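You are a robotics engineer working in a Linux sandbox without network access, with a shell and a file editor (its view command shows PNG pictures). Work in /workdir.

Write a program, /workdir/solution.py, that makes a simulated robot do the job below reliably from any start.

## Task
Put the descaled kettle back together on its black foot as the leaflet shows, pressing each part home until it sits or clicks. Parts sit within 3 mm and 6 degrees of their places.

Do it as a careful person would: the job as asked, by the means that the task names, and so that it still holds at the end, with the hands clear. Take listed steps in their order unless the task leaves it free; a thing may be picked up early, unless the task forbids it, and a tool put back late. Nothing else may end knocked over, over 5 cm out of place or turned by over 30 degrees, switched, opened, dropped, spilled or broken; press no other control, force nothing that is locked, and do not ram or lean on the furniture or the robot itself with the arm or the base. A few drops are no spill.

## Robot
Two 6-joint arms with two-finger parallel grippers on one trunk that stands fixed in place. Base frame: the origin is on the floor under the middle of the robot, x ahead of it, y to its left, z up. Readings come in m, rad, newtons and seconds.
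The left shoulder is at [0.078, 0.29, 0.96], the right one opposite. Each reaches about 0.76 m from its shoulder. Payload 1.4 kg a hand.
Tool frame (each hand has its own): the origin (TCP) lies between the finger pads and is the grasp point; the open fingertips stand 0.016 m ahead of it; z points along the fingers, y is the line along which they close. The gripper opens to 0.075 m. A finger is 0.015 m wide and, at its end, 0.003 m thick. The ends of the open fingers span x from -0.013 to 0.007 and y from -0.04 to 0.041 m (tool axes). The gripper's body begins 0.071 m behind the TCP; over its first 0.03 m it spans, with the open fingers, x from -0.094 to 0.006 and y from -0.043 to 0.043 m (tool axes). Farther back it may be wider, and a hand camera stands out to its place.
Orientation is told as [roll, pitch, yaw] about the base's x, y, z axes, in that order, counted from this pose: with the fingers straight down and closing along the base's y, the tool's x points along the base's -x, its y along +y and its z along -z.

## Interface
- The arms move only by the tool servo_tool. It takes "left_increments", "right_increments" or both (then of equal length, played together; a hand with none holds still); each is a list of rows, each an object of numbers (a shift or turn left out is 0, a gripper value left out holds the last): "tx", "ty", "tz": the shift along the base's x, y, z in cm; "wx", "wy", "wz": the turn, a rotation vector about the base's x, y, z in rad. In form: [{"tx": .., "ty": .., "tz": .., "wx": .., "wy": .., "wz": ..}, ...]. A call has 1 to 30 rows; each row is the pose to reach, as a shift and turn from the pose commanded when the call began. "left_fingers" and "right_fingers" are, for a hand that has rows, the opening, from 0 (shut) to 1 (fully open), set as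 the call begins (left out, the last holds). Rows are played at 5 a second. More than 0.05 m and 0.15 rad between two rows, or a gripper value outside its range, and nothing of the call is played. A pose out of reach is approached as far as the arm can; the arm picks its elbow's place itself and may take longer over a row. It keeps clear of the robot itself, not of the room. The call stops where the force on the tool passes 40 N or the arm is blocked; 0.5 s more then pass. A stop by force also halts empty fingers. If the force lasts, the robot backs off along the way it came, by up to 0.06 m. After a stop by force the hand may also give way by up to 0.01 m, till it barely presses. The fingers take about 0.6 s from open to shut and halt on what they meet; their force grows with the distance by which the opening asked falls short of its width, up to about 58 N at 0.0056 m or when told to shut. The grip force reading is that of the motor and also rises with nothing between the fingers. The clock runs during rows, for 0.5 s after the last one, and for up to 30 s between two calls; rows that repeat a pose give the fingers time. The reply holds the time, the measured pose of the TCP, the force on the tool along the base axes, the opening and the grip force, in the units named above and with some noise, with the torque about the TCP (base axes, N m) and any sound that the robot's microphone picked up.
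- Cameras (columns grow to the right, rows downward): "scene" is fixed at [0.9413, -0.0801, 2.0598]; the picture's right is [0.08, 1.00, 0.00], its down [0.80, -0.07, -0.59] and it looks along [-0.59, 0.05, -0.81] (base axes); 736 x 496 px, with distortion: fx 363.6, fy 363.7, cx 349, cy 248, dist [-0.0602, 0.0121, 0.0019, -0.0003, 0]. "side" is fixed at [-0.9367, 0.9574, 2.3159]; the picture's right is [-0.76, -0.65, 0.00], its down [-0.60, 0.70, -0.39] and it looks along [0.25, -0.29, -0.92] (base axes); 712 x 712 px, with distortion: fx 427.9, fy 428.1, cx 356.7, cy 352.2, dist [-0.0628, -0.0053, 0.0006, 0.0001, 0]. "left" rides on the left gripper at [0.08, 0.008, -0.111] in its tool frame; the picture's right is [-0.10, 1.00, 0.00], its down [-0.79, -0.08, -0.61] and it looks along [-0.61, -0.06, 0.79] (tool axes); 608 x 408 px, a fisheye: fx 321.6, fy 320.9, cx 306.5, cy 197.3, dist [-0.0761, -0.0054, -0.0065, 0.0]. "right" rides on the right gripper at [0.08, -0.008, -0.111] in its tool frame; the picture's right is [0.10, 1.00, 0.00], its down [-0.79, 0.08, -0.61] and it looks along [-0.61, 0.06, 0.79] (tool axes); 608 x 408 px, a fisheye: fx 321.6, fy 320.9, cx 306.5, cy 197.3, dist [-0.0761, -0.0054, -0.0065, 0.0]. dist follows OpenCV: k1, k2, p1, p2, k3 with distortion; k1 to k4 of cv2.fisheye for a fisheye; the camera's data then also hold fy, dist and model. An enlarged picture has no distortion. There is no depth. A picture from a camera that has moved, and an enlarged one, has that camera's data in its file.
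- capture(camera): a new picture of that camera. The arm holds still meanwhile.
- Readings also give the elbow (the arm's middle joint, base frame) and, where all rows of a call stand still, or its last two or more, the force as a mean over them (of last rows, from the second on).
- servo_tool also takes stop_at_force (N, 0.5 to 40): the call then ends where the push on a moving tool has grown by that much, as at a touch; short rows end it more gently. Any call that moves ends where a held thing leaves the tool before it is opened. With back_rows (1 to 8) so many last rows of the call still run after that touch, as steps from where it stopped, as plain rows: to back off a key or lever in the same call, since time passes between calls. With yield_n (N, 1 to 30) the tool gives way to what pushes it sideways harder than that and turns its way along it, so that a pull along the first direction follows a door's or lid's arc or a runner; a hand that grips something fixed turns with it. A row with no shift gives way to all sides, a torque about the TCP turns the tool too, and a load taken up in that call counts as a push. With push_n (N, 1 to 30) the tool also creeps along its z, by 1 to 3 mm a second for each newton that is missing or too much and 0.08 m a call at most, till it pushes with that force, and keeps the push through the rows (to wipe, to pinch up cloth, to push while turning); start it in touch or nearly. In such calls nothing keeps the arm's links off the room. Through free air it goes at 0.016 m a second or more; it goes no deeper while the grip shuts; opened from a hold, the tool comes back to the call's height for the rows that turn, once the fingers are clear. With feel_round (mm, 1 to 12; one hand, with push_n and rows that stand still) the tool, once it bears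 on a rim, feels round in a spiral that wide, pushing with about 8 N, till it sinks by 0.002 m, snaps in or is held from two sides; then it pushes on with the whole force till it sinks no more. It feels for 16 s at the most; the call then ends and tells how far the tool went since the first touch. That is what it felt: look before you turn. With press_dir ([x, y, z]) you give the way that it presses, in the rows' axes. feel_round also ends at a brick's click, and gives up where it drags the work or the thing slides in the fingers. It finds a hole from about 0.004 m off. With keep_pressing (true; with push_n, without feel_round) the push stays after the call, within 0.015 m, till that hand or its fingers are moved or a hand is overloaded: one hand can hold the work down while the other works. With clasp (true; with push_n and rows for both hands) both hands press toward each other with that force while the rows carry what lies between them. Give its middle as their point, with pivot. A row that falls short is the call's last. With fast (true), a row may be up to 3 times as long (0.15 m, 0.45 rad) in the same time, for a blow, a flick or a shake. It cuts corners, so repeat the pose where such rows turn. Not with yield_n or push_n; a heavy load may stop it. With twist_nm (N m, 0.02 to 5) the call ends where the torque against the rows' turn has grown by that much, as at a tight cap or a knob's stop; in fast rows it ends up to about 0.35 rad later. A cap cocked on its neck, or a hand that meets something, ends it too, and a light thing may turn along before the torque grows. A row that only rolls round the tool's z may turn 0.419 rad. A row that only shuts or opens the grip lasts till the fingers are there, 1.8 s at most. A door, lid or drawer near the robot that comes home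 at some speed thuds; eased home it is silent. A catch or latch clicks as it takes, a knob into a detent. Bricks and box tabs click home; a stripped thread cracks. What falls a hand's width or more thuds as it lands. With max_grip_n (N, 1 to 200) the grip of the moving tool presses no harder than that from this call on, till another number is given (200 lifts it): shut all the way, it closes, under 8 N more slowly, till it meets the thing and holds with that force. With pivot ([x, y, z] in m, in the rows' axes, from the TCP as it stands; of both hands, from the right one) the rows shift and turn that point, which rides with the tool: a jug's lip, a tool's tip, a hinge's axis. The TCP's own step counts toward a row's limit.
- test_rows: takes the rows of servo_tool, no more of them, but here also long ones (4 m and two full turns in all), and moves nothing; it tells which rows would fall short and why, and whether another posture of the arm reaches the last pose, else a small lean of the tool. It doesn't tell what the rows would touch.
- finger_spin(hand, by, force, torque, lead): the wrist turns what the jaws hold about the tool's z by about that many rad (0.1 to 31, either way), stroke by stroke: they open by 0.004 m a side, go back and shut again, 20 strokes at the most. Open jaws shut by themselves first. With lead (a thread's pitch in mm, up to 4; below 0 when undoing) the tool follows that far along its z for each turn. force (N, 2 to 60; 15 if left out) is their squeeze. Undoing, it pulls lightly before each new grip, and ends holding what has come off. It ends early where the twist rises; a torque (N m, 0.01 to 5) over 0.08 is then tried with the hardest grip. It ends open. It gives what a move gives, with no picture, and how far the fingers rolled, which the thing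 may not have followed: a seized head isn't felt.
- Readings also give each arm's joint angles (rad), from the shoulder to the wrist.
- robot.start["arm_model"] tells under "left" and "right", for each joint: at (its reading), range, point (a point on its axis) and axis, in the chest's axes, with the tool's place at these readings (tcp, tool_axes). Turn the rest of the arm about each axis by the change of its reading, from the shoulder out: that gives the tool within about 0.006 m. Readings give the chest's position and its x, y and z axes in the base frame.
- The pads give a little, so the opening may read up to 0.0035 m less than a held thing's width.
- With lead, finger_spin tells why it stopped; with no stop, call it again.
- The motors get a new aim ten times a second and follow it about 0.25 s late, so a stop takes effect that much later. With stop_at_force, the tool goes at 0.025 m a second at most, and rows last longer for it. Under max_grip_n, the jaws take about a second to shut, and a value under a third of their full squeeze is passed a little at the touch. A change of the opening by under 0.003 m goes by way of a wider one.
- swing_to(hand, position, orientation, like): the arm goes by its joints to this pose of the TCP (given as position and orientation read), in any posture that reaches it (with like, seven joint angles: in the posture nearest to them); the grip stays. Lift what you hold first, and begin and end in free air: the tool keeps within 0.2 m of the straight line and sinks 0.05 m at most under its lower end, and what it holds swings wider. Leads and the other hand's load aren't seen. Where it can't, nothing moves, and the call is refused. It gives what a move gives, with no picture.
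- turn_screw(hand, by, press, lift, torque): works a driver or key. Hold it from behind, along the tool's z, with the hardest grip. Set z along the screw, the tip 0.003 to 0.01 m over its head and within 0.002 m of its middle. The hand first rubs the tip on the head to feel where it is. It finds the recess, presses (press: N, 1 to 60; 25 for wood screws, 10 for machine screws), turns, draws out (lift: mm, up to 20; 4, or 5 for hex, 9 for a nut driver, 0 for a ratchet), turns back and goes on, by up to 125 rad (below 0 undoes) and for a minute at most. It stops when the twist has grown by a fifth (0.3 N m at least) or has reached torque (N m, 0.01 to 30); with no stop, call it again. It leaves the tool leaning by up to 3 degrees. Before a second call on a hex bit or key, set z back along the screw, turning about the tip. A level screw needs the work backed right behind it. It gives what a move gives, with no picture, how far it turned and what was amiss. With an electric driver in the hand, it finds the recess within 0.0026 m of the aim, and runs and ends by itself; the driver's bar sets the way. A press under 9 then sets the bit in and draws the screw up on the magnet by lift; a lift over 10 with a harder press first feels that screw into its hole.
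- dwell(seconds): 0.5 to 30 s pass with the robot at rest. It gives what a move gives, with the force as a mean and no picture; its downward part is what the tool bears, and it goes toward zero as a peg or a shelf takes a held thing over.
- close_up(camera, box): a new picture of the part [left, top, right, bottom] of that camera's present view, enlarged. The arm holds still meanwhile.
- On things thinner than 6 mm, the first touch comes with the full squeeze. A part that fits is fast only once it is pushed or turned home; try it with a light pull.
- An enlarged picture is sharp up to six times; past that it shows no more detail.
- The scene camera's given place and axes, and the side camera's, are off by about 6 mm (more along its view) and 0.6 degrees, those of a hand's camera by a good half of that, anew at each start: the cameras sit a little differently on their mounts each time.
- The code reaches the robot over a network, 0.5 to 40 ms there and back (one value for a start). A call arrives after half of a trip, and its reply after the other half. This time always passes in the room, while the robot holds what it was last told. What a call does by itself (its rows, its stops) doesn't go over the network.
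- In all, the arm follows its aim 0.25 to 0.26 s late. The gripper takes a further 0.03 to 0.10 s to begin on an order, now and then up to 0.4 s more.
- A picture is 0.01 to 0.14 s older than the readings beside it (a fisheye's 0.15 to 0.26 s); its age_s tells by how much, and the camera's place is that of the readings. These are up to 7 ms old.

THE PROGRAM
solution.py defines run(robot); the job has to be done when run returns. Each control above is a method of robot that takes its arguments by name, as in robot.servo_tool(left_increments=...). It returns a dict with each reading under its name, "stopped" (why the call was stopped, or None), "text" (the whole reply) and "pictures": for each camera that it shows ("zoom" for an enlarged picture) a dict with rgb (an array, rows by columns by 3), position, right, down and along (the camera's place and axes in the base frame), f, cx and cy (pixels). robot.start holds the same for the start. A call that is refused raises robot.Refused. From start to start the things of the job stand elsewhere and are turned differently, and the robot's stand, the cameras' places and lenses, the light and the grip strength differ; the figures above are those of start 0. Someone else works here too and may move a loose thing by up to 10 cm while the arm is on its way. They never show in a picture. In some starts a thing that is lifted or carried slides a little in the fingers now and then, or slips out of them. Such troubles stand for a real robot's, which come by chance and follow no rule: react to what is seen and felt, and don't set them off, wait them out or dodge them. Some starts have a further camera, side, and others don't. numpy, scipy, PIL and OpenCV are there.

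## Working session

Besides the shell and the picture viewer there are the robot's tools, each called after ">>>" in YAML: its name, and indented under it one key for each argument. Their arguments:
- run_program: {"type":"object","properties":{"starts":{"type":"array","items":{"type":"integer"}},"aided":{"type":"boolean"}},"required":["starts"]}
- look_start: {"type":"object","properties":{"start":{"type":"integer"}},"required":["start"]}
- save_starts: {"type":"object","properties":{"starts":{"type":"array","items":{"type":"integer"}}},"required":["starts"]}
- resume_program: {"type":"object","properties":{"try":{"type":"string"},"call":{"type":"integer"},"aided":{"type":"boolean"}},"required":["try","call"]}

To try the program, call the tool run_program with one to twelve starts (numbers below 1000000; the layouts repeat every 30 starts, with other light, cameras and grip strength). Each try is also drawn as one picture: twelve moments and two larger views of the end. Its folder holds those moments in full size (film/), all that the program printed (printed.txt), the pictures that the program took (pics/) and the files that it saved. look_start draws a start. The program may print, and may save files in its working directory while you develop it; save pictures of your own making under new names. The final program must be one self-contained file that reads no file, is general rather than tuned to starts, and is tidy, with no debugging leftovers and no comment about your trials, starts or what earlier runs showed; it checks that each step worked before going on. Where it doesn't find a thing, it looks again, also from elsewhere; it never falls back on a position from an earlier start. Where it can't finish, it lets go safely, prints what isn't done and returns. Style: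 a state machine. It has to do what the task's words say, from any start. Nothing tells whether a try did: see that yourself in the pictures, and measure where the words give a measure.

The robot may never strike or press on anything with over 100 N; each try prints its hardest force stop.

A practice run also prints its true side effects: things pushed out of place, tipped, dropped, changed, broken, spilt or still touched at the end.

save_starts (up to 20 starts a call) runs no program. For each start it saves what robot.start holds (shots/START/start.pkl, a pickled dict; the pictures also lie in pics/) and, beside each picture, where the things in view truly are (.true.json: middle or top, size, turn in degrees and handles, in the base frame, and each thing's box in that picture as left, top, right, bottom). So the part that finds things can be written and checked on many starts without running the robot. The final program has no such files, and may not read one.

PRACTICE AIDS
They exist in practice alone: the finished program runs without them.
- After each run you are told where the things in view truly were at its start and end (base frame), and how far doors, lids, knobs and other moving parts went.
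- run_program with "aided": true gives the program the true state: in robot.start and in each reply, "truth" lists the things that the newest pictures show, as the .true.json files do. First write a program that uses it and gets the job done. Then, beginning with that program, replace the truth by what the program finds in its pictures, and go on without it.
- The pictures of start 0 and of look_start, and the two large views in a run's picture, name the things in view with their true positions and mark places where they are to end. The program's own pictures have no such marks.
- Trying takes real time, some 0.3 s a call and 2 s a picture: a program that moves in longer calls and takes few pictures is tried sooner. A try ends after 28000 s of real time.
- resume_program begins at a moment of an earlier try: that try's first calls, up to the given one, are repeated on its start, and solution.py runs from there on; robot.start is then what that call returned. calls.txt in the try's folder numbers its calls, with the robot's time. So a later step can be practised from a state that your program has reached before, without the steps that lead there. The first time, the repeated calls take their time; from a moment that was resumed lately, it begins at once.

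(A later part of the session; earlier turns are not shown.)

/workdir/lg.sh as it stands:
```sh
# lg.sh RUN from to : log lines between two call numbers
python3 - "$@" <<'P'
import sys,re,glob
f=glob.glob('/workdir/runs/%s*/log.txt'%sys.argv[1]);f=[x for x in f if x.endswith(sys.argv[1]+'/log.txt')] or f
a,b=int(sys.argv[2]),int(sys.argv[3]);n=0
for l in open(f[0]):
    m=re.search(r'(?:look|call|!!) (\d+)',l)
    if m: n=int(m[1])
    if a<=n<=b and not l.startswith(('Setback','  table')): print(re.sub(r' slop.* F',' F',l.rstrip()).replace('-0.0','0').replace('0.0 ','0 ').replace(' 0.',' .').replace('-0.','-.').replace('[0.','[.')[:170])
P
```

```bash
cd /workdir && cat src/m_skills.py
```

```text
# ------------------------------------------------------------------ skills

def route_to(bench, arm, q, width=None):
    riders = [hand_balls(arm.width if width is None else width)]
    riders += [load_balls(body.shape, inv(arm.tool.T) @ body.T) for body in bench.known if arm.tool in body.line()]
    return Room(bench, arm).route(q, np.vstack(riders))


def travel(bench, arm, q, width=None):
    """Take an arm, with what it holds, to a posture by a free way."""
    corners = route_to(bench, arm, q, width)
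    if corners is None:
        raise Awkward(f"there is no free way for the {arm.name} arm")
    arm.sweep(corners, width)


def reach(bench, arm, T, width=None):
    travel(bench, arm, arm.within_limits(arm.solve(T)[0]), width)


def park(bench, arm):
    if norm(arm.q - arm.parked) > 0.15:
        travel(bench, arm, arm.parked)


def take_vantage(bench, worker, tools, part, T):
    """Bring the other hand to where it sees a part well; tells whether it got there."""
    helper = bench.other(worker)
    for q in itertools.islice(vantages(bench, worker, tools, part, T), 4):
        corners = route_to(bench, helper, q, WIDEST)
        if corners:
            helper.sweep(corners, WIDEST)
            return True
    return False


def check_grip(arm):
    if arm.held and arm.width < EMPTY:
        raise Lost(arm.held)


def push_at(bench, point, force):
    """A push down on a point of the kettle; beyond the foot's edge it leans inward, so as not to tip the kettle."""
    out = (point - bench.foot.T[:3, 3]) * (1, 1, 0)
    return -force * (EZ + unit(out) * np.interp(norm(out), (0.057, 0.085), (0, 0.2)))


class Watch:
    """Both hands' view of a part and of the kettle while the part is put in."""

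    def __init__(self, bench, arm, part):
        self.bench, self.arm, self.part = bench, arm, part
        self.arms, self.support, self.snaps = [arm], np.full(2, 0.8), bench.heard("snap")

    def call_helper(self, tools, T):
        if take_vantage(self.bench, self.arm, tools, self.part, T):
            self.arms = [self.arm, self.bench.other(self.arm)]

    def _jolted(self, mm):
        return {self.bench.foot: (self.bench.foot.local, doubt((mm, mm, 0.3), (0.1, 0.1, mm)))}

    def _long_shots(self, look, loosened):
        for guess in look.realignments(self.part.host.line(), [self.part] * bool(self.arm.held) + self.arm.fingers):
            yield self._jolted(8) | loosened | guess
        for slip in look.slips(self.part) if self.arm.held else ():
            yield self._jolted(3) | slip

    def see(self, unrest):
        """Measure the part against its seat; the unrest is how far (mm) things may well have moved since last seen."""
        bench, part, foot, hosts = self.bench, self.part, self.bench.foot, self.part.host.line()
        check_grip(self.arm)
        seat = Frame(part.goal, shape=part.shape)
        look = Look(bench, self.arms, np.vstack([around(part, 0.012), around(seat, 0.012), around(part.host, 0.01)]))
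        foot.covariance = foot.covariance + doubt((unrest, unrest, 0.02), (0.01, 0.01, unrest))
        for host in hosts[:-1]:
            host.local, host.covariance = blend(host.seat_near(), host.local, 0.6), doubt(0.35, (0.3, 0.3, 1))
        if self.arm.held:
            part.covariance = part.covariance + slide_doubt(part, 0.3, 0.6)
            guesses = [{part: (part.local, slide_doubt(part, 4, 8))}]
        else:
            guesses = [{part: (part.local, doubt(5, 8))}, {part: (part.seat_near(), doubt((0.5, 0.5, 1), 1.5))}]
            part.local = blend(shifted(part.seat_near(), EZ * part.miss()[0][2]), part.local, 0.5)
            part.covariance = doubt((0.6, 0.6, 2), (1.5, 1.5, 2.5))
        look.fit([part] + hosts, [part] + hosts, [self._jolted(3) | guess for guess in guesses])
        support = np.array([look.least_verdict([part]), look.least_verdict(hosts)])
        if (support < 0.8 * self.support).any():
            look.consider(self._long_shots(look, guesses[-1]))
            support = np.array([look.least_verdict([part]), look.least_verdict(hosts)])
        self.support = support
        if support[1] < 0.85 * Look.SEEN:
            raise Lost(foot)
        if look.verdict(part) < Look.SEEN and not part.seated:
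            raise Lost(part)


class Handling:
    """One part's move by one arm: take it up, then set it down or fit it."""

    GRIP = 35
    PUSHES = (3, 6)

    def __init__(self, bench, part, move):
        self.bench, self.part, self.move, self.arm = bench, part, move, move.arm
        self.hold, self.watch, self.verdict = move.grasp.tool, Watch(bench, move.arm, part), 1.0

    def _tool_for(self, T, height=0.0):
        return shifted(T @ inv(self.part.local), EZ * height)

    def _see_around(self):
        """A wide look, which places the hand among the boards and the other parts."""
        bench, part = self.bench, self.part
        look = Look(bench, [self.arm])
        others = [body for body in bench.lying if body is not part and norm(body.middle - part.middle) < 0.2]
        part.covariance = into(part.T, doubt((2, 2, 0.7), (2, 2, 3)))
        before = part.T
        look.fit([part] + others + bench.boards, [part], [{part: (before, into(before, doubt((8, 8, 1), (3, 3, 15))))}])
        if look.verdict(part) < Survey.SURE:
            look.consider(look.shoves(part, [part], 0.1))
            look.consider(look.tumbles(part))
        if look.verdict(part) < 0.45:
            part.local = before if norm(gap(before, part.T)[0]) > 0.012 else part.T
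            self._see_lying(np.interp(look.verdict(part), (0.2, 0.35), (0.45, Look.SEEN)))
        part.local = part.kind.nearest(part.T, before)

    def _see_lying(self, needed=Look.SEEN):
        part, before = self.part, self.part.T
        look = Look(self.bench, [self.arm], around(part, 0.012))
        part.covariance = into(before, doubt((1, 1, 0.5), (0.6, 0.6, 2)))
        look.fit([part], [part])
        if look.verdict(part) < Survey.SURE:
            look.consider([{part: (part.local, doubt(4, 12))}] + look.tumbles(part))
        self.verdict = look.verdict(part)
        if self.verdict < needed:
            part.local = before
            raise Lost(part)
        part.local = part.kind.nearest(part.T, before)
        return look

    def _see_held(self):
        part = self.part
        check_grip(self.arm)
        look = Look(self.bench, [self.arm], around(part, 0.014))
        look.fit([part], [part], [{part: (part.local, slide_doubt(part, 4, 8))}])
        if look.verdict(part) < max(0.9 * self.verdict, 0.45):
            look.consider(look.slips(part))
        self.verdict = look.verdict(part)
        if self.verdict < Look.SEEN:
            raise Lost(part)
        self._check_hold()

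    def _check_place(self, tool, mm, degrees):
        """Make sure that the part still lies much as it did when a tool pose was chosen for it."""
        shift, turn = gap(tool, self.part.T @ self.hold)
        if norm(shift) > mm * MM or norm(turn) > degrees * DEG:
            raise Setback(f"the {self.part.name} lies otherwise than was thought")

    def take(self):
        arm, part, stop = self.arm, self.part, self.move.source
        part.hang(None, stop.part)
        part.pushed = False
        park(self.bench, self.bench.other(arm))
        reach(self.bench, arm, shifted(stop.tool, stop.way_off), stop.opening)
        self._see_around()
        if len(part.kind.twins) == 1:
            settle_twins(self._see_lying().pictures, part, self.bench.screens)
        self._check_place(stop.tool, 7, 12)
        arm.settle(shifted(part.T @ self.hold, 0.8 * stop.way_off), (1.2, 3, 1.5, 1.5))
        planned = part.T @ self.hold
        arm.glide(planned, 6 * MM)
        try:
            self._see_lying()
            self._check_place(planned, 5, 9)
            arm.settle(part.T @ self.hold, (0.9, 0.9, 1.5, 1.5))
            arm.set_fingers(0.0, max_grip_n=self.GRIP)
            arm.set_fingers(None)
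            if arm.width < EMPTY or abs(arm.width + MM - self.move.grasp.width) > 3 * MM:
                raise Lost(part)
        except Setback:
            self._let_go(stop)
            raise
        part.local = nudged(np.eye(4), offset(arm.tool.T, part.T @ self.hold) * (1, 0, 1, 0, 1, 0)) @ inv(self.hold)
        part.parent, part.covariance, arm.held = arm.tool, slide_doubt(part, 1, 2.5), part
        arm.lag.forget(1)
        arm.glide(shifted(arm.tool.T, EZ * stop.rise), 8 * MM)
        self._see_held()

    def _check_hold(self):
        """Make sure that the part is still held much as the move was planned."""
        shift, turn = gap(self.hold, inv(self.part.local))
        if norm(shift) > 4 * MM or norm(turn) > 9 * DEG:
            raise Setback(f"the {self.part.name} has slid in the fingers")

    def _let_go(self, stop):
        self.arm.held = None
        self.arm.set_fingers(stop.opening)
        self.arm.glide(shifted(self.arm.tool.T, stop.way_off), 8 * MM)

    def set_down(self):
        arm, part, stop = self.arm, self.part, self.move.target
        reach(self.bench, arm, self._tool_for(stop.part, stop.rise))
        self._see_held()
        arm.settle(self._tool_for(stop.part, 6 * MM), (2, 2, 1, 3))
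        arm.bear(self._tool_for(stop.part, -MM), -EZ, carry(part.local, part.kind.centre))
        if part.T[2, 3] > stop.part[2, 3] + MM:
            arm.relax()
        part.hang(None, self.bench.rest_of(part.kind, part.T, 42))
        self._let_go(stop)
        self._see_around()

    def _over_seat(self, height):
        return self._tool_for(self.part.goal_near(self.move.target.tool @ self.part.local), height)

    def _see(self, unrest):
        self.watch.see(unrest)
        self._check_hold()

    def bring(self):
        arm, part, stop, kind = self.arm, self.part, self.move.target, self.part.kind
        reach(self.bench, arm, self._over_seat(kind.approach))
        tools = [self._over_seat(kind.approach - 0.01), arm.tool.T, stop.tool, shifted(stop.tool, stop.way_off)]
        self.watch.call_helper(tools, tools[0] @ part.local)
        self._see(1.5)

    def _line_up(self, aside):
        arm, part, kind = self.arm, self.part, self.part.kind
        for _ in range(4):
            arm.settle(shifted(self._over_seat(kind.entry + 3.5 * MM), aside), (0.4, 1.3, kind.askew / 2, 0.4), part.local[:3, 3])
            self._see(0.3)
            shift, turn = part.miss()
            if norm((shift - aside)[:2]) < 0.6 * MM and norm(turn / (kind.askew, kind.askew, 1.2)) < DEG:
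                break

    def _enter(self, lowest):
        """Lower the part gently into the mouth of its seat; where it lands on the rim, sway it, then try a little to each side."""
        arm, part = self.arm, self.part
        inward = math.atan2(*(arm.chain.points[0] - part.goal[:3, 3])[1::-1])
        asides = spokes(inward + np.arange(-1, 6) * 0.8 * math.pi) * np.array([0, 0.7, 0.9, 0.9, 1.1, 1.1, 1.5])[:, None] * MM
        for aside in asides[:None if len(self.watch.arms) > 1 else 3]:
            self._line_up(aside)
            arm.bear(shifted(self._over_seat(max(part.kind.entry - 7.5 * MM, lowest)), aside), np.zeros(3), part.local[:3, 3])
            self.watch.see(0.6)
            if not part.entered and part.within(part.kind.entry + 2 * MM, 4 * MM, 5):
                arm.sway(shifted(self._over_seat(part.miss()[0][2] - 1.5 * MM), aside), part.local[:3, 3])
                self.watch.see(1)
            if part.entered:
                return
            arm.withdraw(EZ * (part.kind.entry + 4 * MM - part.miss()[0][2]))
            self._see(1)
            if Room(self.bench, arm).clearance(arm.solve(self._over_seat(part.kind.inside - MM))[0], hand_balls(arm.width)) < MM:
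                break
        raise Awkward(f"the {part.name} does not go in")

    def put_in(self):
        """Bring the part into its seat, push it lightly if the hand can follow it that far, and let go.

        A part on another with a catch is let go before it clicks, as a click in the hand may jerk that catch open.
        """
        bench, arm, part, stop = self.bench, self.arm, self.part, self.move.target
        drop = part.kind.approach - stop.rise
        lowest = drop if drop > 5 * MM else 2.5 * MM if part.kind.catch and part.host.kind.catch else 0.0
        try:
            self._enter(lowest)
        except Setback:
            arm.withdraw(EZ * max(part.kind.approach - part.miss()[0][2], MM))
            raise
        to_go = part.miss()[0][2] - lowest
        for force in [1.2 * (to_go > 2.5 * MM)] * bool(to_go > MM or lowest == drop) if lowest else self.PUSHES:
            arm.bear(self._over_seat(lowest), push_at(bench, part.goal[:3, 3], force), part.local[:3, 3])
            part.pushed = not lowest
            if part.kind.catch and bench.open_catches(part) <= 0:
                break
        arm.relax()
        shift = part.miss()[0]
        part.hang(part.host, shifted(part.goal_near(part.T), EZ * max(shift[2], 0)))
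        self._let_go(stop)


FINGERTIP = np.array([0, 0, 16.5]) * MM
HOVER = 0.022


def fingertip_poses(spot, leans):
    """Tool poses, upright or at some leans (degrees), that put the shut fingertips on a spot."""
    tilts = [np.zeros(3)] + [way * lean * DEG for lean in leans for way in spokes(np.arange(8) * math.pi / 4)]
    turns = [rot(tilt) @ rot(EZ * yaw) @ FINGERS_DOWN for tilt in tilts for yaw in np.arange(0, 360, 15) * DEG]
    return np.array([pose(R, spot - R @ FINGERTIP) for R in turns])


def pokes(bench, arm, spot, partner, shunned=np.zeros(3)):
    """Tool poses and postures in which an arm can press on a spot, best first; the hand keeps back from one side."""
    tools = fingertip_poses(spot, (12, 25))
    joints, margins = arm.solve(shifted(tools, EZ * 6 * MM))
    room = Room(bench, arm, partner=[partner])
    costs = 0.4 * np.linalg.norm(joints - arm.q, axis=1) + 24 * (1 + tools[:, 2, 2]) + 2 * np.exp(-margins / 0.15)
    for i in np.argsort(costs + 40 * (carry_each(tools, ROUGH_HAND[:, :3]) @ shunned).max(1)):
        if margins[i] > 0.07 and room.clearance(joints[i], hand_balls(0.0)) > 3 * MM:
            yield tools[i], joints[i]


def hover(bench, arm, T):
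    """Bring the shut fingers over a place where they are to press."""
    above = shifted(T, EZ * HOVER)
    if route_to(bench, arm, arm.solve(above)[0], 0.0) is None:
        park(bench, bench.other(arm))
    reach(bench, arm, above, 0.0)


def lowest_edge(T):
    """From the middle of the shut fingertips to where they first meet a level top."""
    return -T[:3, :3] @ (np.clip(T[2, :3] / 0.1, -1, 1) * (5.5, 2.4, 0) * MM)


def push_down(arm, T, depth, force):
    arm.settle(shifted(T, EZ * 4 * MM), (1, 2, 2, 3), FINGERTIP)
    arm.bear(shifted(T, -EZ * depth), force, FINGERTIP)


@contextmanager
def steadied(bench, spot):
    """Hold the kettle's other side down, if a push on a spot would tip it; gives the arms that are free to push."""
    out = (spot - bench.foot.T[:3, 3]) * (1, 1, 0)
    worker, helper = sorted(bench.arms, key=lambda arm: -arm.side * out[1])
    if norm(out) > 0.06:
        top = [part for part in bench.parts if part.seated and part.kind.name in ("jug", "lid")][-1]
        rest = min(carry(top.T, top.kind.spots), key=lambda rest: rest @ (unit(out) - 0.2 * helper.side * EY))
        for T, q in itertools.islice(pokes(bench, helper, rest, worker.parked, unit(out)), 6):
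            if any(pokes(bench, worker, spot, q)):
                relative = inv(top.T) @ T
                hover(bench, helper, T)
                Look(bench, [helper], around(top, 0.012)).fit(top.line(), [bench.foot])
                try:
                    push_down(helper, top.T @ relative, 0.0, -8 * EZ)
                    yield [worker]
                finally:
                    helper.withdraw(EZ * HOVER)
                return
    yield bench.arms


class Pressing:
    """Presses a part that stands in its seat home, no harder than it takes."""

    # The push (N) for a part with no catch, how later pushes grow, and the most that the kettle bears unsteadied.
    PLAIN, MORE, LIGHT = 7, np.array([0, 2.5, 5.5, 9]), 6.6

    def __init__(self, bench, part, watch=None):
        self.bench, self.part, self.watch = bench, part, watch
        self.snaps = watch.snaps if watch else bench.heard("snap")

    def _see(self):
        part = self.part
        self.watch.see(1.5)
        if part.kind.catch and self.sits:
            part.local = blend(part.seat_near(), part.local, 0.2)
        if not part.entered:
            raise Setback(f"the {part.name} is not in its seat")

    @property
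    def sits(self):
        if self.part.kind.catch:
            return self.bench.open_catches(self.part) <= 0
        return self.part.pushed and self.part.within(MM, 2 * MM, 3.5)

    def _poke(self, arms, spot, force):
        """Press with the shut fingertips; tells whether they could reach the spot."""
        bench, part = self.bench, self.part
        point = carry(part.T, spot)
        for arm in sorted(arms, key=lambda arm: norm(arm.tool.T[:3, 3] - point)):
            other = bench.other(arm)
            for T, _ in pokes(bench, arm, point, other.parked if other in arms else other.q):
                if not self.watch or arm.width > EMPTY or arm.distance(arm.q, arm.solve(shifted(T, EZ * HOVER))[0]) > 8 * MM:
                    hover(bench, arm, T)
                    self.watch = Watch(bench, arm, part)
                    self._see()
                T = shifted(T, carry(part.T, spot) - point - lowest_edge(T) * (len(part.kind.spots) == 1))
                push_down(arm, T, np.clip(part.miss()[0][2], 0, 0.02), push_at(bench, point, force) if other in arms else -force * EZ)
                arm.withdraw(EZ * (T[2, 3] + HOVER - arm.tool.T[2, 3]))
                return True
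        return False

    def _pinch(self, force):
        """Push a part that others cover by holding it lightly at its sides."""
        bench, part = self.bench, self.part
        rooms = [Room(bench, arm, [body for body in bench.lying if body is not part], [bench.other(arm).parked]) for arm in bench.arms]
        station = Station(rooms, part.kind, part.kind.variants(part.T), 0.0, Planner.TAKING)
        move = best_move(station, station, 20)
        if not move:
            raise Setback(f"no finger can reach the {part.name}")
        arm, hold, stop = move.arm, inv(part.T) @ move.source.tool, move.source
        park(bench, bench.other(arm))
        reach(bench, arm, shifted(stop.tool, stop.way_off), stop.opening)
        self.watch = Watch(bench, arm, part)
        for share in (0.8, 0):
            self._see()
            arm.settle(shifted(part.T @ hold, share * stop.way_off), (0.9, 1.5, 1.5, 1.5))
        arm.set_fingers(0.0, max_grip_n=12)
        arm.set_fingers(None)
        arm.bear(shifted(arm.tool.T, -EZ * MM), push_at(bench, part.middle, force), PINCH)
        arm.relax()
        arm.set_fingers(stop.opening)
        arm.glide(shifted(arm.tool.T, stop.way_off), 8 * MM)

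    def _press(self, arms, force):
        """Press where the part stands highest and, if need be, lowest; tells whether that is enough.

        After a click, it is more likely another catch that is open.
        """
        part, clicked = self.part, self.bench.heard("snap") > self.snaps
        spots = sorted(part.kind.spots, key=lambda spot: -carry(part.T, spot)[2])
        for order in (spots, spots[::-1])[:len(spots)]:
            if not any(self._poke(arms, spot, force) for spot in order):
                self._pinch(min(force, self.LIGHT))
            part.pushed = True
            self._see()
            if self.sits:
                return True
        return clicked

    def run(self, rounds=None):
        if self.watch:
            self._see()
        forces = (self.part.kind.catch or self.PLAIN) + self.MORE[:rounds]
        light, firm = forces[forces < self.LIGHT], forces[forces > self.LIGHT]
        if not (self.watch and self.sits) and not any(self._press(self.bench.arms, force) for force in light) and len(firm):
            with steadied(self.bench, carry(self.part.T, self.part.kind.spots[0])) as arms:
                any(self._press(arms, force) for force in firm)


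def nudge(bench, part, length=0.035):
    """Shove a part that no grasp can take toward where it lies freer and in easier reach."""
    skin, others = carry(part.T, part.shape.skin), [body for body in bench.lying if body is not part]
    middle = np.r_[carry(part.T, part.kind.centre)[:2], bench.ground(skin).max() + 5 * MM]
    rooms, choices = {}, []
    for arm in bench.arms:
        rooms[arm] = [Room(bench, arm, bodies, [bench.other(arm).parked]) for bodies in (others + [part], others)]
        for way in spokes(np.arange(12) * math.pi / 6):
            moved = skin[::4] + way * length
            if bench.in_zone(moved, 0.01).all() and bench.ground(moved).max() < middle[2]:
                cost = abs(norm((moved.mean(0) - arm.chain.points[0])[:2]) - 0.38) - min(rooms[arm][1].coarse.query(moved)[0].min(), 0.03)
                tools = fingertip_poses(middle + way * (((skin - middle) @ way).min() - 0.01), (20, 35, 50))
                joints, margins = arm.solve(np.array([shifted(tools, way * step) for step in np.linspace(0, length + 0.01, 4)]))
                choices += [(cost + 0.03 * tools[i, 2, 2], arm, joints[:, i]) for i in np.flatnonzero(margins.min(0) > 0.07)]
    for _, arm, path in sorted(choices, key=lambda choice: choice[0]):
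        if all(room.clearance(q, hand_balls(0.0)).min() > 2 * MM for room, q in zip(rooms[arm], (path[:1], path))):
            park(bench, bench.other(arm))
            travel(bench, arm, arm.displaced(path[0], EZ * HOVER), 0.0)
            Look(bench, [arm]).fit(bench.fixtures, [])
            arm.settle(arm.pose_at(path[0]), (2, 1, 3, 3), FINGERTIP)
            arm.bear(arm.pose_at(path[-1]), np.zeros(3), FINGERTIP, 6 * MM)
            arm.sweep([path[-2], arm.displaced(path[-2], EZ * 0.04)])
            return
    raise Setback(f"the {part.name} can be neither taken nor shoved")


def unload(bench, arm):
    """Put down, by feel, a part that may hang anyhow in the fingers."""
    part, move = arm.held, Planner(bench, arm.held).aside().move
    if move:
        T = move.target.tool
    else:
        spots = np.array(list(itertools.product(np.arange(0.3, 0.5, 0.02), arm.side * np.arange(0.1, 0.5, 0.02), [0.0])))
        spots = spots[bench.in_zone(spots, part.shape.radius + 0.02)]
        spot = spots[cKDTree(Room(bench, arm).coarse.data[:, :2]).query(spots[:, :2])[0].argmax()]
        T = pose(FINGERS_DOWN, spot + EZ * (bench.ground(spot) + FINGERTIP[2] + 3 * MM))
    hang = np.linalg.norm(carry(part.local, part.shape.skin), axis=1).max()
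    lowest, highest = TABLE_TOP + hang + 0.02, TABLE_TOP + hang + 0.19
    for q, height in ((arm.q, highest), (arm.solve(T)[0], highest), (arm.solve(T)[0], lowest)):
        travel(bench, arm, arm.displaced(q, EZ * max(height - arm.pose_at(q)[2, 3], 0.01)))
    arm.touch_down(T)
    part.hang(None)
    arm.held = None
    arm.set_fingers(arm.width + 0.012)
    arm.withdraw(-0.04 * arm.tool.T[:3, 2])
```

```bash
cd /workdir && cat src/o_job.py && sh lg.sh 032_start69 640 800
```

```text
# --------------------------------------------------------------------- job

class State(Enum):
    SURVEY = auto()
    CHOOSE = auto()
    TAKE = auto()
    SET_DOWN = auto()
    PUT_IN = auto()
    PRESS = auto()
    MEND = auto()
    NUDGE = auto()
    RECOVER = auto()
    SEEK = auto()
    INSPECT = auto()
    FINISH = auto()
    END = auto()


class Job:
    """The state machine. Each state is the method of its name, and returns the next one."""

    # How many setbacks, and how many moves in all, one step of the leaflet may take.
    MOST_SETBACKS, MOST_MOVES = 14, 36
    # How far from its seat a part may be in height, sideways and in degrees.
    HOME = (2.5 * MM, 2.5 * MM, 5)
    OUTER = "foot jug gauge handle switch cap lens lid knob".split()

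    def __init__(self, robot):
        self.robot, self.bench = robot, Bench(robot)
        self.surveyor = Survey(self.bench)
        self.setbacks, self.moves, self.mended = Counter(), Counter(), Counter()
        self.handling = self.watch = self.trouble = self.lost = None
        self.final = self.surveyed = self.inspected = False

    def run(self, state=State.SURVEY):
        while state is not State.END:
            try:
                state = getattr(self, state.name.lower())()
            except (Setback, self.robot.Refused) as trouble:
                print(f"Setback: {trouble}.")
                self.trouble = trouble
                if state in (State.TAKE, State.SET_DOWN, State.PUT_IN):
                    self.handling.part.spurned += [self.handling.hold] * (3 if isinstance(trouble, Awkward) else 1)
                self.setbacks[self.bench.due] += 5 if isinstance(trouble, Missing) else 1
                state = State.RECOVER if self.setbacks[self.bench.due] < self.MOST_SETBACKS else State.FINISH

    def survey(self):
        self.surveyor.run()
        self.surveyed = True
        return State.CHOOSE

    def choose(self):
        bench, due = self.bench, self.bench.due
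        if bench.open_catches() > 0 and not any(arm.held for arm in bench.arms):
            return State.MEND
        self.mended.clear()
        bench.catches_given_up = max(0, bench.catches_given_up + min(bench.open_catches(due if due and due.entered else None), 0))
        if due is None:
            return State.FINISH if self.inspected else State.INSPECT
        self.moves[due] += 1
        if self.moves[due] > self.MOST_MOVES:
            return State.FINISH
        if not (due.known and bench.foot.known):
            return State.SEEK
        if bench.site is None:
            bench.site = choose_site(bench)
        if due.entered and not bench.holder(due):
            self.watch = None
            return State.PRESS
        if not any(arm.held for arm in bench.arms):
            Search(self.surveyor).check_table()
        part, plan = next_move(bench, due)
        if not plan.move and bench.holder(part):
            raise Lost(part)
        if not plan.move:
            return State.NUDGE
        self.handling, self.final = Handling(bench, part, plan.move), plan.final
        return State.TAKE

    def take(self):
        if not self.handling.arm.held:
            self.handling.take()
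        return State.PUT_IN if self.final and self.bench.due.host else State.SET_DOWN

    def set_down(self):
        self.handling.set_down()
        if self.final:
            Search(self.surveyor).check_heading(self.bench.foot)
            shift, turn = gap(self.bench.site, self.bench.foot.T)
            self.bench.foot.seated = norm(shift) < 7 * MM and norm(turn) < 4 * DEG
        return State.CHOOSE

    def put_in(self):
        self.handling.bring()
        self.handling.put_in()
        self.watch = self.handling.watch
        return State.PRESS

    def press(self):
        bench, part = self.bench, self.bench.due
        part.hang(part.host)
        Pressing(bench, part, self.watch).run()
        if not part.within(*self.HOME):
            raise Setback(f"the {part.name} does not go home")
        part.seated = True
        return State.CHOOSE

    def mend(self):
        """Press the parts whose catch may have given way, one after the other, beginning under the last one put in."""
        bench = self.bench
        seated = [part for part in bench.parts[::-1] if part.seated]
        suspect = min([part for part in seated[0].line()[1:] + seated if part.kind.catch and not bench.buried(part)], key=self.mended.__getitem__, default=None)
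        if suspect and self.mended[suspect] < 2:
            self.mended[suspect] += 1
            Pressing(bench, suspect).run(2 * self.mended[suspect])
        else:
            bench.catches_given_up += bench.open_catches()
        return State.CHOOSE

    def nudge(self):
        self.lost = self.bench.due
        nudge(self.bench, self.lost)
        return State.SEEK

    def recover(self):
        bench = self.bench
        if not self.surveyed:
            return State.SURVEY
        if isinstance(self.trouble, Lost):
            self.lost = self.trouble.part
        if isinstance(self.trouble, Crowded):
            bench.elbow_room += 0.012
        for arm in bench.arms:
            if arm.held:
                arm.set_fingers(0.0)
            if arm.held and arm.width < EMPTY:
                self.lost, arm.held = arm.held, None
                self.lost.hang(None, shifted(self.lost.T, -EZ * bench.lift_of(self.lost.shape, self.lost.T)))
        for arm in bench.arms:
            if not arm.held:
                park(bench, arm)
        return State.SEEK if self.lost else State.CHOOSE

    def seek(self):
        bench = self.bench
        part, self.lost = self.lost or (bench.due if bench.foot.known else bench.foot), None
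        if bench.holder(part):
            unload(bench, bench.holder(part))
        Search(self.surveyor).run(part)
        return State.CHOOSE

    def inspect(self):
        """Look at the finished kettle from two sides; what does not sit any more is due again."""
        bench = self.bench
        self.inspected = True
        outer = [part for part in bench.parts if part.kind.name in self.OUTER]
        for arm, sights in zip(bench.arms, ("switch", "gauge")):
            park(bench, bench.other(arm))
            part = next(part for part in outer if part.kind.name == sights)
            take_vantage(bench, bench.other(arm), [bench.other(arm).tool.T], part, part.T)
            look = Look(bench, [arm], bench.kettle_at(bench.site))
            for part in outer:
                part.covariance = part.covariance + doubt(1, 1)
            look.fit(outer, outer)
            for part in outer[1:]:
                if colour_score(look.pictures[0], part, bench.screens)[1] > 0.4:
                    part.seated &= look.verdict(part) > Look.SEEN and part.within(*self.HOME)
        return State.CHOOSE

    def finish(self):
        bench = self.bench
        for arm in sorted(bench.arms * 2, key=lambda arm: bool(arm.held)):
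            try:
                if arm.held:
                    unload(bench, arm)
                park(bench, arm)
            except (Setback, self.robot.Refused) as trouble:
                print(f"Setback: {trouble}.")
        left = [part.name for part in bench.parts if not part.seated]
        left += ["a catch that does not click"] * (bench.open_catches() + bench.catches_given_up > 0)
        print(f"Not done: {', '.join(left)}." if left else "The kettle is together.")
        return State.END
  look 643 g0/2 .62 free d [-.1 .1 0] [.1 0 0] F .3
  grip 17.8 force 30
  look 647 g0/3 .67 held d [.1 .3 -.3] [-.4 -.1 .4] F -1.9
== PUT_IN rocker cap  call 647  t 1283 cpu 194 MB 315
  look 653 g0/3 .81 .84 .61 .76 held d [0 0 .1] [.1 .5 .2] MISS [-.6 4.0 22.7] [-.2 .2 1.1] F -.4
  look 663 g0/3 .80 .83 .63 .78 held d [0 0 .0] [0 .1 .2] MISS [0 -.9 10.7] [-.1 .1 -.1] F 1.6
  look 673 g0/3 .83 .83 .65 .79 held d [0 0 0] [0 .1 .1] MISS [-.7 -1.0 11.6] [-.2 .4 -.1] F -.1
  look 678 g0/3 .82 .85 .64 .79 held d [0 0 .0] [0 0 .1] MISS [.4 .3 13.2] [0 .1 .2] F -1.4
  bear 0: Fz 1.9 short [.2 .4 1.8]
  look 681 g0/3 .79 .75 .67 .82 held d [-.1 0 .0] [0 .1 .0] MISS [-.2 .8 3.7] [.2 .1 -.4] F 1.9
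  bear 0: Fz -.3 short [-.7 -.5 -1.1]
== PRESS rocker cap  call 685  t 1344 cpu 200 MB 315
  look 687 g0/4 .90 .83 .69 .80 free d [.2 .2 -.6] [0 -1.0 .4] MISS [0 .3 1.2] [1.0 -.4 .4] F -2.0
  look 690 g1/2 .71 .07 free d [0 0 .0] [0 0 .0] MISS [.1 .2 -.8] [.2 .1 .1] F .2
  bear 8: Fz 12.8 short [-.4 -1.9 -1.1]
  look 694 g0/4 .89 .88 .55 .33 free d [-.1 .3 .9] [-1.8 -.1 .6] MISS [-.3 .2 2.2] [-.2 -1.9 .8] F .1
  bear 7: Fz 9.1 short [-3.2 3.1 -6.4]
  look 698 g0/4 .91 .86 .52 .34 free d [.1 .2 .1] [-1.3 .1 1.3] MISS [-.3 .3 2.3] [-.7 -2.1 1.7] F -2.7
  look 700 g0/4 .86 .88 .51 .37 free d [.1 .3 -.1] [-.9 -.2 .9] MISS [-.4 .4 2.2] [-.5 -1.9 1.7] F 1.0
  bear 10: Fz 10.6 short [-3.3 2.8 -7.4]
  look 704 g0/4 .90 .86 .50 .34 free d [.1 .3 .0] [-1.3 -.1 .8] MISS [-.4 .4 2.2] [-.7 -2.2 1.7] F -2.4
   [706] heard: pop
  bear 12: Fz 11.4 short [-2.6 3.3 -7.8]
  look 708 g0/4 .90 .83 .50 .34 free d [.2 .3 .1] [-1.2 0 .6] MISS [-.4 .5 2.3] [-.8 -2.2 1.4] F -2.0
  bear 16: Fz 17.7 short [-4.6 3.1 -8.3]
  look 712 g0/4 .93 .84 .52 .34 free d [.1 .1 .1] [-1.1 -.1 -.4] MISS [-.2 .4 2.4] [-.7 -2.2 .3] F -2.5
== CHOOSE pilot lens  call 713  t 1405 cpu 207 MB 315
== MEND pilot lens  call 713  t 1405 cpu 207 MB 315
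  look 717 g0/4 .73 .44 .53 .00 free d [-.1 0 .0] [.1 .3 -1.2] MISS [.1 .2 .4] [-.3 .2 -1.8] F -.4
  look 717 g0/5 .73 .44 .53 .00 free d [-.1 0 .0] [.1 .3 -1.2] MISS [.1 .2 .4] [-.3 .2 -1.8] F -.4
  look 721 g0/4 .75 .44 .51 .00 free d [0 0 -.1] [0 .4 -.9] MISS [0 0 .3] [-.5 .2 -1.7] F -.5
  grip 23.1 force 14
  bear 4: Fz 7.7 short [.6 0 -.4]
  look 730 g0/4 .80 .44 .53 .00 free d [-.2 -.1 .0] [-.3 .1 -1.0] MISS [.1 -.2 .4] [-.5 -.1 -1.9] F 1.0
  look 732 g0/4 .76 .43 .53 .00 free d [-.1 0 .0] [-.2 .3 -.9] MISS [0 -.2 .4] [-.6 -.1 -1.8] F 1.4
  look 732 g0/5 .76 .43 .53 .00 free d [-.1 0 .0] [-.2 .3 -.9] MISS [0 -.2 .4] [-.6 -.1 -1.8] F 1.4
  look 734 g0/4 .76 .43 .52 .00 free d [0 -.1 -.2] [-.1 .4 -1.0] MISS [.1 -.1 .2] [-.7 0 -1.9] F -.6
  grip 23.4 force 9
  bear 6: Fz 9.1 short [2.5 2.3 -2.3]
  look 742 g0/4 .75 .45 .51 .00 free d [-.1 0 .2] [0 .3 -.8] MISS [0 -.2 .3] [-.6 .1 -1.7] F -.8
== CHOOSE pilot lens  call 742  t 1459 cpu 214 MB 315
== MEND pilot lens  call 742  t 1459 cpu 214 MB 315
  look 747 g1/4 .90 .62 .28 free d [-.3 .8 .6] [-.1 -.6 .9] MISS [-.9 0 .7] [.5 -.3 1.6] F 1.2
  look 747 g1/5 .90 .62 .28 free d [-.3 .8 .6] [-.1 -.6 .9] MISS [-.9 0 .7] [.5 -.3 1.6] F 1.2
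  look 750 g0/4 .90 .59 .27 free d [-.2 .6 .2] [-.2 -.5 .9] MISS [-1.0 .1 .9] [.6 -.5 1.7] F -.7
   [752] heard: snap
  grip 23.4 force 14
  bear 4: Fz 6.3 short [0 .1 -.2]
  look 758 g0/4 .89 .53 .26 free d [.1 .5 .2] [-.4 -1.1 .5] MISS [-.9 .3 1.1] [1.2 -1.0 1.3] F .7
  look 760 g0/4 .90 .63 .27 free d [.2 .3 .3] [0 -.6 .5] MISS [-.7 .4 1.4] [1.1 -.7 1.2] F -2.3
  look 760 g0/5 .90 .63 .27 free d [.2 .3 .3] [0 -.6 .5] MISS [-.7 .4 1.4] [1.1 -.7 1.2] F -2.3
  look 764 g0/4 .89 .59 .27 free d [0 .5 -.3] [-.1 -.5 .6] MISS [-.7 .4 1.1] [1.0 -.7 1.2] F -1.0
  grip 23.4 force 15
  bear 6: Fz 7.7 short [-.7 .6 -2.0]
   [771] heard: pop
  look 774 g0/4 .89 .53 .27 free d [-.4 .5 .2] [-.4 -.9 .7] MISS [-1.0 .1 1.3] [1.2 -1.1 1.3] F 1.0
== CHOOSE pilot lens  call 774  t 1526 cpu 226 MB 315
== MEND pilot lens  call 774  t 1526 cpu 226 MB 315
  look 777 g1/4 .78 .09 free d [-.7 .1 .0] [-.4 -.7 0] MISS [-.4 -.4 .2] [.3 -.3 -.2] F -1.2
  look 777 g1/5 .78 .09 free d [-.7 .1 .0] [-.4 -.7 0] MISS [-.4 -.4 .2] [.3 -.3 -.2] F -1.2
  bear 8: Fz 6.5 short [-2.4 3.9 -6.6]
  look 781 g0/4 .81 .31 free d [-.3 .1 .3] [-.1 -.2 .2] MISS [-.4 -.4 .5] [.3 -.3 .1] F -1.8
  look 783 g0/4 .81 .09 free d [.6 -.1 -.8] [-.2 -.5 -.1] MISS [.1 .3 -.4] [.5 -.5 -.1] F -2.6
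  look 783 g0/5 .81 .09 free d [.6 -.1 -.8] [-.2 -.5 -.1] MISS [.1 .3 -.4] [.5 -.5 -.1] F -2.6
  bear 8: Fz 7.1 short [-.9 5.4 -6.7]
  look 787 g0/4 .84 .09 free d [-.1 .1 -.2] [0 -.3 .0] MISS [-.1 .1 -.6] [.5 -.4 0] F .0
  look 789 g0/4 .80 .08 free d [.3 0 .0] [-.1 -.5 .1] MISS [.1 .4 -.5] [.7 -.5 .1] F 2.1
  look 789 g0/5 .80 .08 free d [.3 0 .0] [-.1 -.5 .1] MISS [.1 .4 -.5] [.7 -.5 .1] F 2.1
  bear 10: Fz 10.6 short [-.9 5.5 -7.7]
  look 793 g0/4 .84 .09 free d [-.1 0 -.2] [0 -.3 .0] MISS [0 .1 -.8] [.7 -.4 .1] F -2.2
  look 795 g0/4 .81 .32 free d [-.6 .1 .9] [-.1 0 .1] MISS [-.3 -.4 .1] [.3 -.2 .2] F .4
  look 795 g0/5 .81 .32 free d [-.6 .1 .9] [-.1 0 .1] MISS [-.3 -.4 .1] [.3 -.2 .2] F .4
  bear 10: Fz 10 short [-2.4 4.2 -7.4]
  look 800 g0/4 .79 .32 free d [-.3 .2 .2] [-.1 -.2 -.1] MISS [-.4 -.4 .3] [.3 -.2 .0] F -1.1
== CHOOSE pilot lens  call 800  t 1577 cpu 231 MB 315
== MEND pilot lens  call 800  t 1577 cpu 231 MB 315
```

```bash
cd /workdir && sed -n 1,40p w.py; grep -n '"cap"\|"switch"\|"handle"\|"lens"' src/f_parts.py; python3 w.py 69 2>/dev/null; python3 w.py 32:69:694 32:69:698 32:69:712 cols=3 size=420
```

```text
# w.py run:n run:n ... [size= cols= crop= bare=]
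exec(open('/workdir/dev.py').read())
o=dict(size=380,cols=5,crop=True,bare=False,g=.6,when='after');o.update({x.split('=')[0]:eval(x.split('=')[1]) for x in sys.argv[1:] if '=' in x});ims=[]
for x in sys.argv[1:]:
    if '=' in x: continue
    r,s,n=x.split(':');b,pics,bodies=load_look('%03d_start%s/'%(int(r),s),int(n),o['when'])
    for p in pics:
        im=draw(p,[] if o['bare'] else bodies,b.screens,size=o['size'],crop=o['crop'],g=o['g']);cv2.putText(im,s+':'+n,(4,16),0,.5,(0,0,255),2);ims.append(im)
cv2.imwrite('/tmp/a.png',tile(ims,min(o['cols'],len(ims)),(o['size'],)*2))
110:HOLDERS = {"cap": (-125, 95, 8.5, 8.5, 7), "lens": (-125, 25, 7.7, 7.7, 7), "near thermostat": (-125, -40, 12, 12, 7),
111:           "far thermostat": (-65, -40, 12, 12, 7), "switch": (-60, 25, 9.5, 10.5, 8), "filter": (-50, 100, 21.5, 6.5, 14),
112:           "pipe": (25, 100, 10, 10, 18), "gauge": (5, 40, 11, 11, 20), "handle": (110, 77, 16, 13.5, 36)}
259:        "handle": Kind(handle_shape(), "black", 1, 11,
263:        "switch": Kind(switch_shape(), "slate", 1, 9,
267:        "cap": Kind(cap_shape(), "red", 2, 8,
271:        "lens": Kind(lens_shape(), "orange", round_, 8, [Pinch((0, 0, 14.3), EX, 12), Pinch((0, 0, 10), EX, 12, 0.3)],
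295:    ("handle", "handle", "jug", (95, 0, 4)),
296:    ("switch block", "switch", "handle", (-10, 0, 110)),
297:    ("rocker cap", "cap", "switch block", (9, 0, 13)),
298:    ("pilot lens", "lens", "switch block", (-13, 0, 13)),
```

View /tmp/a.png

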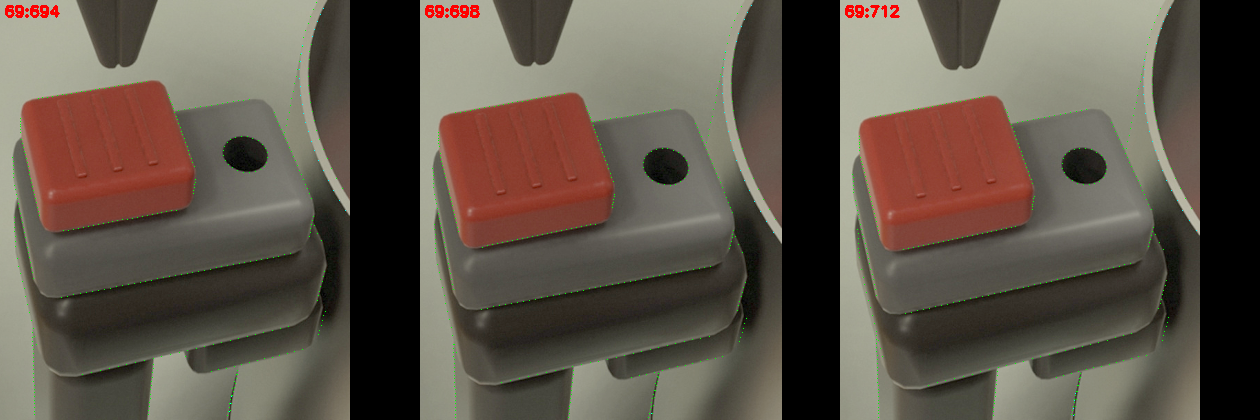

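```bash
cd /workdir && for s in 41 60 61 62 63 64 65 67 68; do echo "-- $s"; awk '/^== PRESS rocker cap/{p=1} /^== (CHOOSE|RECOVER)/{p=0} p' runs/032_start$s/log.txt | grep "bear\|heard\|MISS" | sed 's/.*MISS/MISS/; s/ slop.*//' | tr '\n' ';' | sed 's/  */ /g; s/0\././g' | cut -c1-600; echo; done; sed -n 255,275p src/f_parts.py; grep -n -A14 "^def cap_shape\|^def switch_shape\|^def handle_shape" src/f_parts.py | grep -v '^[0-9]*-$' | cut -c1-200
```

```text
-- 41
MISS [-.3 -.1 1.4] [.6 -.0 .1];MISS [.0 .5 -.4] [.5 -.1 .0]; bear 8: Fz 1.3 short [-.2 -1.9 -1.3];MISS [-.3 -.0 2.1] [-.7 -2.1 -.1]; [671] head pan, tilt: [-.206, 1.059] | heard: snap; bear 7: Fz 9.4 short [-.8 1.6 -1.4];MISS [-.0 .0 .9] [-.8 -2.3 .1];

-- 60
MISS [.2 .3 1.4] [1.3 -.9 -.1];MISS [.0 .1 .5] [.1 -.2 .1]; bear 8: Fz 1.3 short [.7 -3.2 -2.3];MISS [-.4 -.1 2.5] [.1 -1.4 -.3]; [724] heard: snap; bear 7: Fz 1.4 short [.3 2.4 -1.7];MISS [-.6 -.2 1.6] [-.2 -1.2 -.4];

-- 61
MISS [.2 -.1 1.5] [-.8 -.3 .2];MISS [-.1 .1 -.9] [.2 .2 .1]; bear 8: Fz 12.6 short [-1.3 -1.9 -1.4];MISS [-.3 .6 2.9] [-.8 -.8 .3]; [767] heard: snap; bear 7: Fz 12.3 short [-.5 .5 -1.8];MISS [-.4 .9 1.8] [-.7 -.6 .0];

-- 62
MISS [.3 .2 1.6] [-1.0 -.0 -.6];MISS [.0 .0 .0] [.2 -.1 .2]; bear 8: Fz 13.3 short [.4 -1.7 -1.5];MISS [-.2 .8 2.7] [-.8 -1.0 -.3]; [759] heard: snap; bear 7: Fz 9.7 short [-1.0 .7 -.7];MISS [-.5 .8 1.9] [-.5 -1.1 -.6];

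-- 63
MISS [-.0 .2 1.5] [-.3 -.2 .3];MISS [.1 .2 .2] [.2 -.2 .1]; bear 8: Fz 8.0 short [-3.2 -1.9 -6.7];MISS [-.2 .3 2.2] [-1.2 -1.7 -.2]; [703] heard: snap; bear 7: Fz 8.0 short [-1.0 .9 -1.3];MISS [-.2 .1 1.2] [-1.0 -2.0 .4];

-- 64
MISS [.0 .1 1.3] [-.1 -1.3 -.3];MISS [.0 .0 .2] [-.0 .1 .1]; bear 8: Fz 12.4 short [-.6 -1.6 -.8];MISS [.1 .2 2.4] [-1.7 .4 -.0]; [742] heard: snap; bear 7: Fz 9.4 short [-2.0 1.7 -1.6];MISS [.3 .2 1.4] [-1.4 .6 .0];

-- 65
MISS [.3 -.1 1.3] [-.7 -1.2 -.5];MISS [.0 .0 -.1] [.3 .1 .2]; bear 8: Fz 13.0 short [-1.3 -2.0 -.7];MISS [-.3 -.1 2.4] [-.9 -1.4 -.8]; bear 7: Fz 9.1 short [-1.4 1.8 -.2];MISS [-.5 -.2 2.5] [-.9 -1.4 -.7]; [1402] heard: snap; bear 10: Fz 1.3 short [-.3 1.6 -1.9];MISS [-.5 -.2 1.5] [-.9 -1.2 -.7];

-- 67
MISS [.0 .2 1.5] [.4 -.0 .4];MISS [.1 .1 .2] [.3 -.1 -.0]; bear 8: Fz 8.3 short [.0 -1.1 -1.6];MISS [-.0 .4 2.1] [-.9 -1.9 .1]; [750] heard: snap; bear 7: Fz 11.1 short [-1.6 1.1 -1.1];MISS [-.0 .1 1.0] [-.8 -2.3 -.0];

-- 68
MISS [-.1 .0 1.3] [.5 -1.0 .5];MISS [-.0 .2 -.9] [-.1 .0 -.2]; bear 8: Fz 11.8 short [-1.0 -1.7 -1.7];MISS [-.7 -.3 2.4] [-.4 -1.7 .4]; [744] heard: snap; bear 7: Fz 1.5 short [-1.3 2.0 -2.3];MISS [-.6 -.2 1.5] [-.8 -1.4 .2];

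                       usual=np.s_[2:5], approach=73),
        "gauge": Kind(gauge_shape(), "blue", round_, 26,
                      [Pinch((0, 0, 88), EX, 13), Pinch((0, 0, 70), EX, 13, 0.5), Pinch((0, 0, 50), EX, 13, 0.5)],
                      [(0, 0, 96)], reversible=True),
        "handle": Kind(handle_shape(), "black", 1, 11,
                       [Pinch((0, 0, z), axis, width, 0.3) for z in (35, 55, 75) for axis, width in ((EX, 18), (EY, 24))]
                       + [Pinch((-12, 0, 110), EY, 28), Pinch((-12, 0, 110), EX, 46, 0.3)], [(-22, 0, 119)],
                       pads=firm, usual=np.s_[:2], weight=0.6, askew=0.5, catch=4),
        "switch": Kind(switch_shape(), "slate", 1, 9,
                       [Pinch((0, 0, 16.5), EY, 24), Pinch((0, 0, 16.5), EX, 42, 0.4), Pinch((0, 0, 12), EY, 24, 0.3),
                        Pinch((0, 0, 12), EX, 42, 0.5), Pinch((0, 0, 4), EX, 12, 0.5), Pinch((0, 0, 4), EY, 10, 0.5)],
                       [(-2, 0, 21)], twins=[180 * EZ], catch=4),
        "cap": Kind(cap_shape(), "red", 2, 8,
                    [Pinch((0, 0, 14.3), EY, 19), Pinch((0, 0, 14.3), EX, 22), Pinch((0, 0, 10), EY, 19, 0.3),
                     Pinch((0, 0, 10), EX, 22, 0.3), Pinch((0, 0, 2), EY, 8, 0.5), Pinch((0, 0, 2), EX, 8, 0.5)],
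                    [(0, 0, 17)], twins=[90 * EZ], catch=7),
        "lens": Kind(lens_shape(), "orange", round_, 8, [Pinch((0, 0, 14.3), EX, 12), Pinch((0, 0, 10), EX, 12, 0.3)],
                     [(0, 0, 19)], catch=4),
        "lid": Kind(lid_shape(), "black", round_, 8, [Pinch((0, 0, 25), EX, 14), Pinch((0, 0, 11), EX, 22, 0.3)],
                    circle(35, 4), steepest=60, weight=0.6, catch=8),
        "knob": Kind(knob_shape(), "black", round_, 14, [Pinch((0, 0, 13), EX, 32), Pinch((0, 0, 6), EX, 32, 0.3)],
74:def handle_shape():
75-    shape = Shape(1.4).box("black", (-9, 9), (-12, 12), (11.4, 101), 6).box("black", (-35, 11), (-14, 14), (99, 119), 5.3)
76-    for x, z in ((0, 0), (-24, 88)):
77-        shape.lathe("black", [(0, z), (3.1, z), (3.9, z + 1), (3.9, z + 11.4)], (x, 0))
78-    return shape.patch("hole", (-16.5, -3.5), (-5.5, 5.5), 119).finish()
81-def peg_corners(x, y, height):
82-    return [(a * (x - bevel), b * (y - bevel), z) for a in (-1, 1) for b in (-1, 1) for z, bevel in ((0, 1), (1, 0), (height, 0))]
85:def switch_shape():
86-    shape = Shape(0.9).box("slate", (-21, 21), (-12, 12), (9, 21), 3.1).hull("slate", peg_corners(6, 5, 9))
87-    return shape.bore(3.4, (-13, 0, 21)).patch("hole", (4.5, 13.5), (-4.5, 4.5), 21).finish()
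90:def cap_shape():
91-    return Shape(0.7).box("red", (-11, 11), (-9.5, 9.5), (8, 17), 2.5).hull("red", peg_corners(4, 4, 8)).finish()
94-def lens_shape():
95-    return Shape(0.6).lathe("orange", [(0, 0), (1.6, 0), (3, 1), (3, 8), (6, 8), (6, 16.2), (4, 18.65), (0, 18.65)]).finish()
98-def lid_shape():
99-    shape = Shape(2).lathe("black", [(0, 0), (53.1, 0), (54.7, 8), (59.5, 8), (59.5, 12), (49, 12), (49, 4), (11, 4)])
100-    shape.step = 1.2
101-    return shape.lathe("black", [(11, 4), (11, 16), (7, 16), (7, 28.8), (5.8, 30), (0, 30)]).finish()
104-def knob_shape():
```

```bash
cd /workdir && cat tr.py | head -30; sed -n 1,145p src/y_dev.py | grep -n "short\|truth" ; python3 tr.py 32:69 cap 684 713 | head -40
```

```text
# tr.py run:start name from to : truth over looks
import sys,glob,pickle
r,s=sys.argv[1].split(':');last=None
for f in sorted(glob.glob('/workdir/runs/%03d_start%s/look_*.pkl'%(int(r),s))):
    n=int(f[-8:-4])
    if int(sys.argv[3])<=n<=int(sys.argv[4]):
        T=pickle.load(open(f,'rb'))['truth'];x=[(t['centre'],t['yaw'],t['tilt']) for k,t in T.items() if any(w in k for w in sys.argv[2].split(','))]
        if x!=last: print(n,x)
        last=x
7:    def __init__(s, r, n=0): s.r = r; s.n = n; s.start = r.start; s.Refused = r.Refused; s.t = 0; s.truth = {}
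14:            for t in o.get('truth') or []: s.truth[t['name']] = t
17:                extra = [l for l in o['text'].split('\n') if not l.startswith(('left_', 'right_', 'time_s', 'chest', 'truth')) and 'allow a turn' not in l]
59:    pickle.dump(dict(pics=pics, before=s.state0, after=state_of(s.bench), bodies=[getattr(b, 'name', 'rack') for b in bodies], truth=s.bench.robot.truth), open('look_%04d.pkl' % s.n, 'wb'))
93:    _bear(a, T, f, *x, **k); print('  bear %.0f: Fz %.1f short %s' % (abs(f[2]), a.force[2], f1(gap(T, a.tool.T)[0] / MM)))
97:    _sway(a, T, *x); print('  rub: Fz %.1f short %s' % (a.force[2], f1(gap(T, a.tool.T)[0] / MM)))
687 [([0.414, 0.073, 0.914], 67.0, 0)]
698 [([0.414, 0.074, 0.914], 68.0, 0)]
708 [([0.414, 0.074, 0.914], 69.0, 0)]
712 [([0.414, 0.074, 0.914], 68.0, 0)]
```

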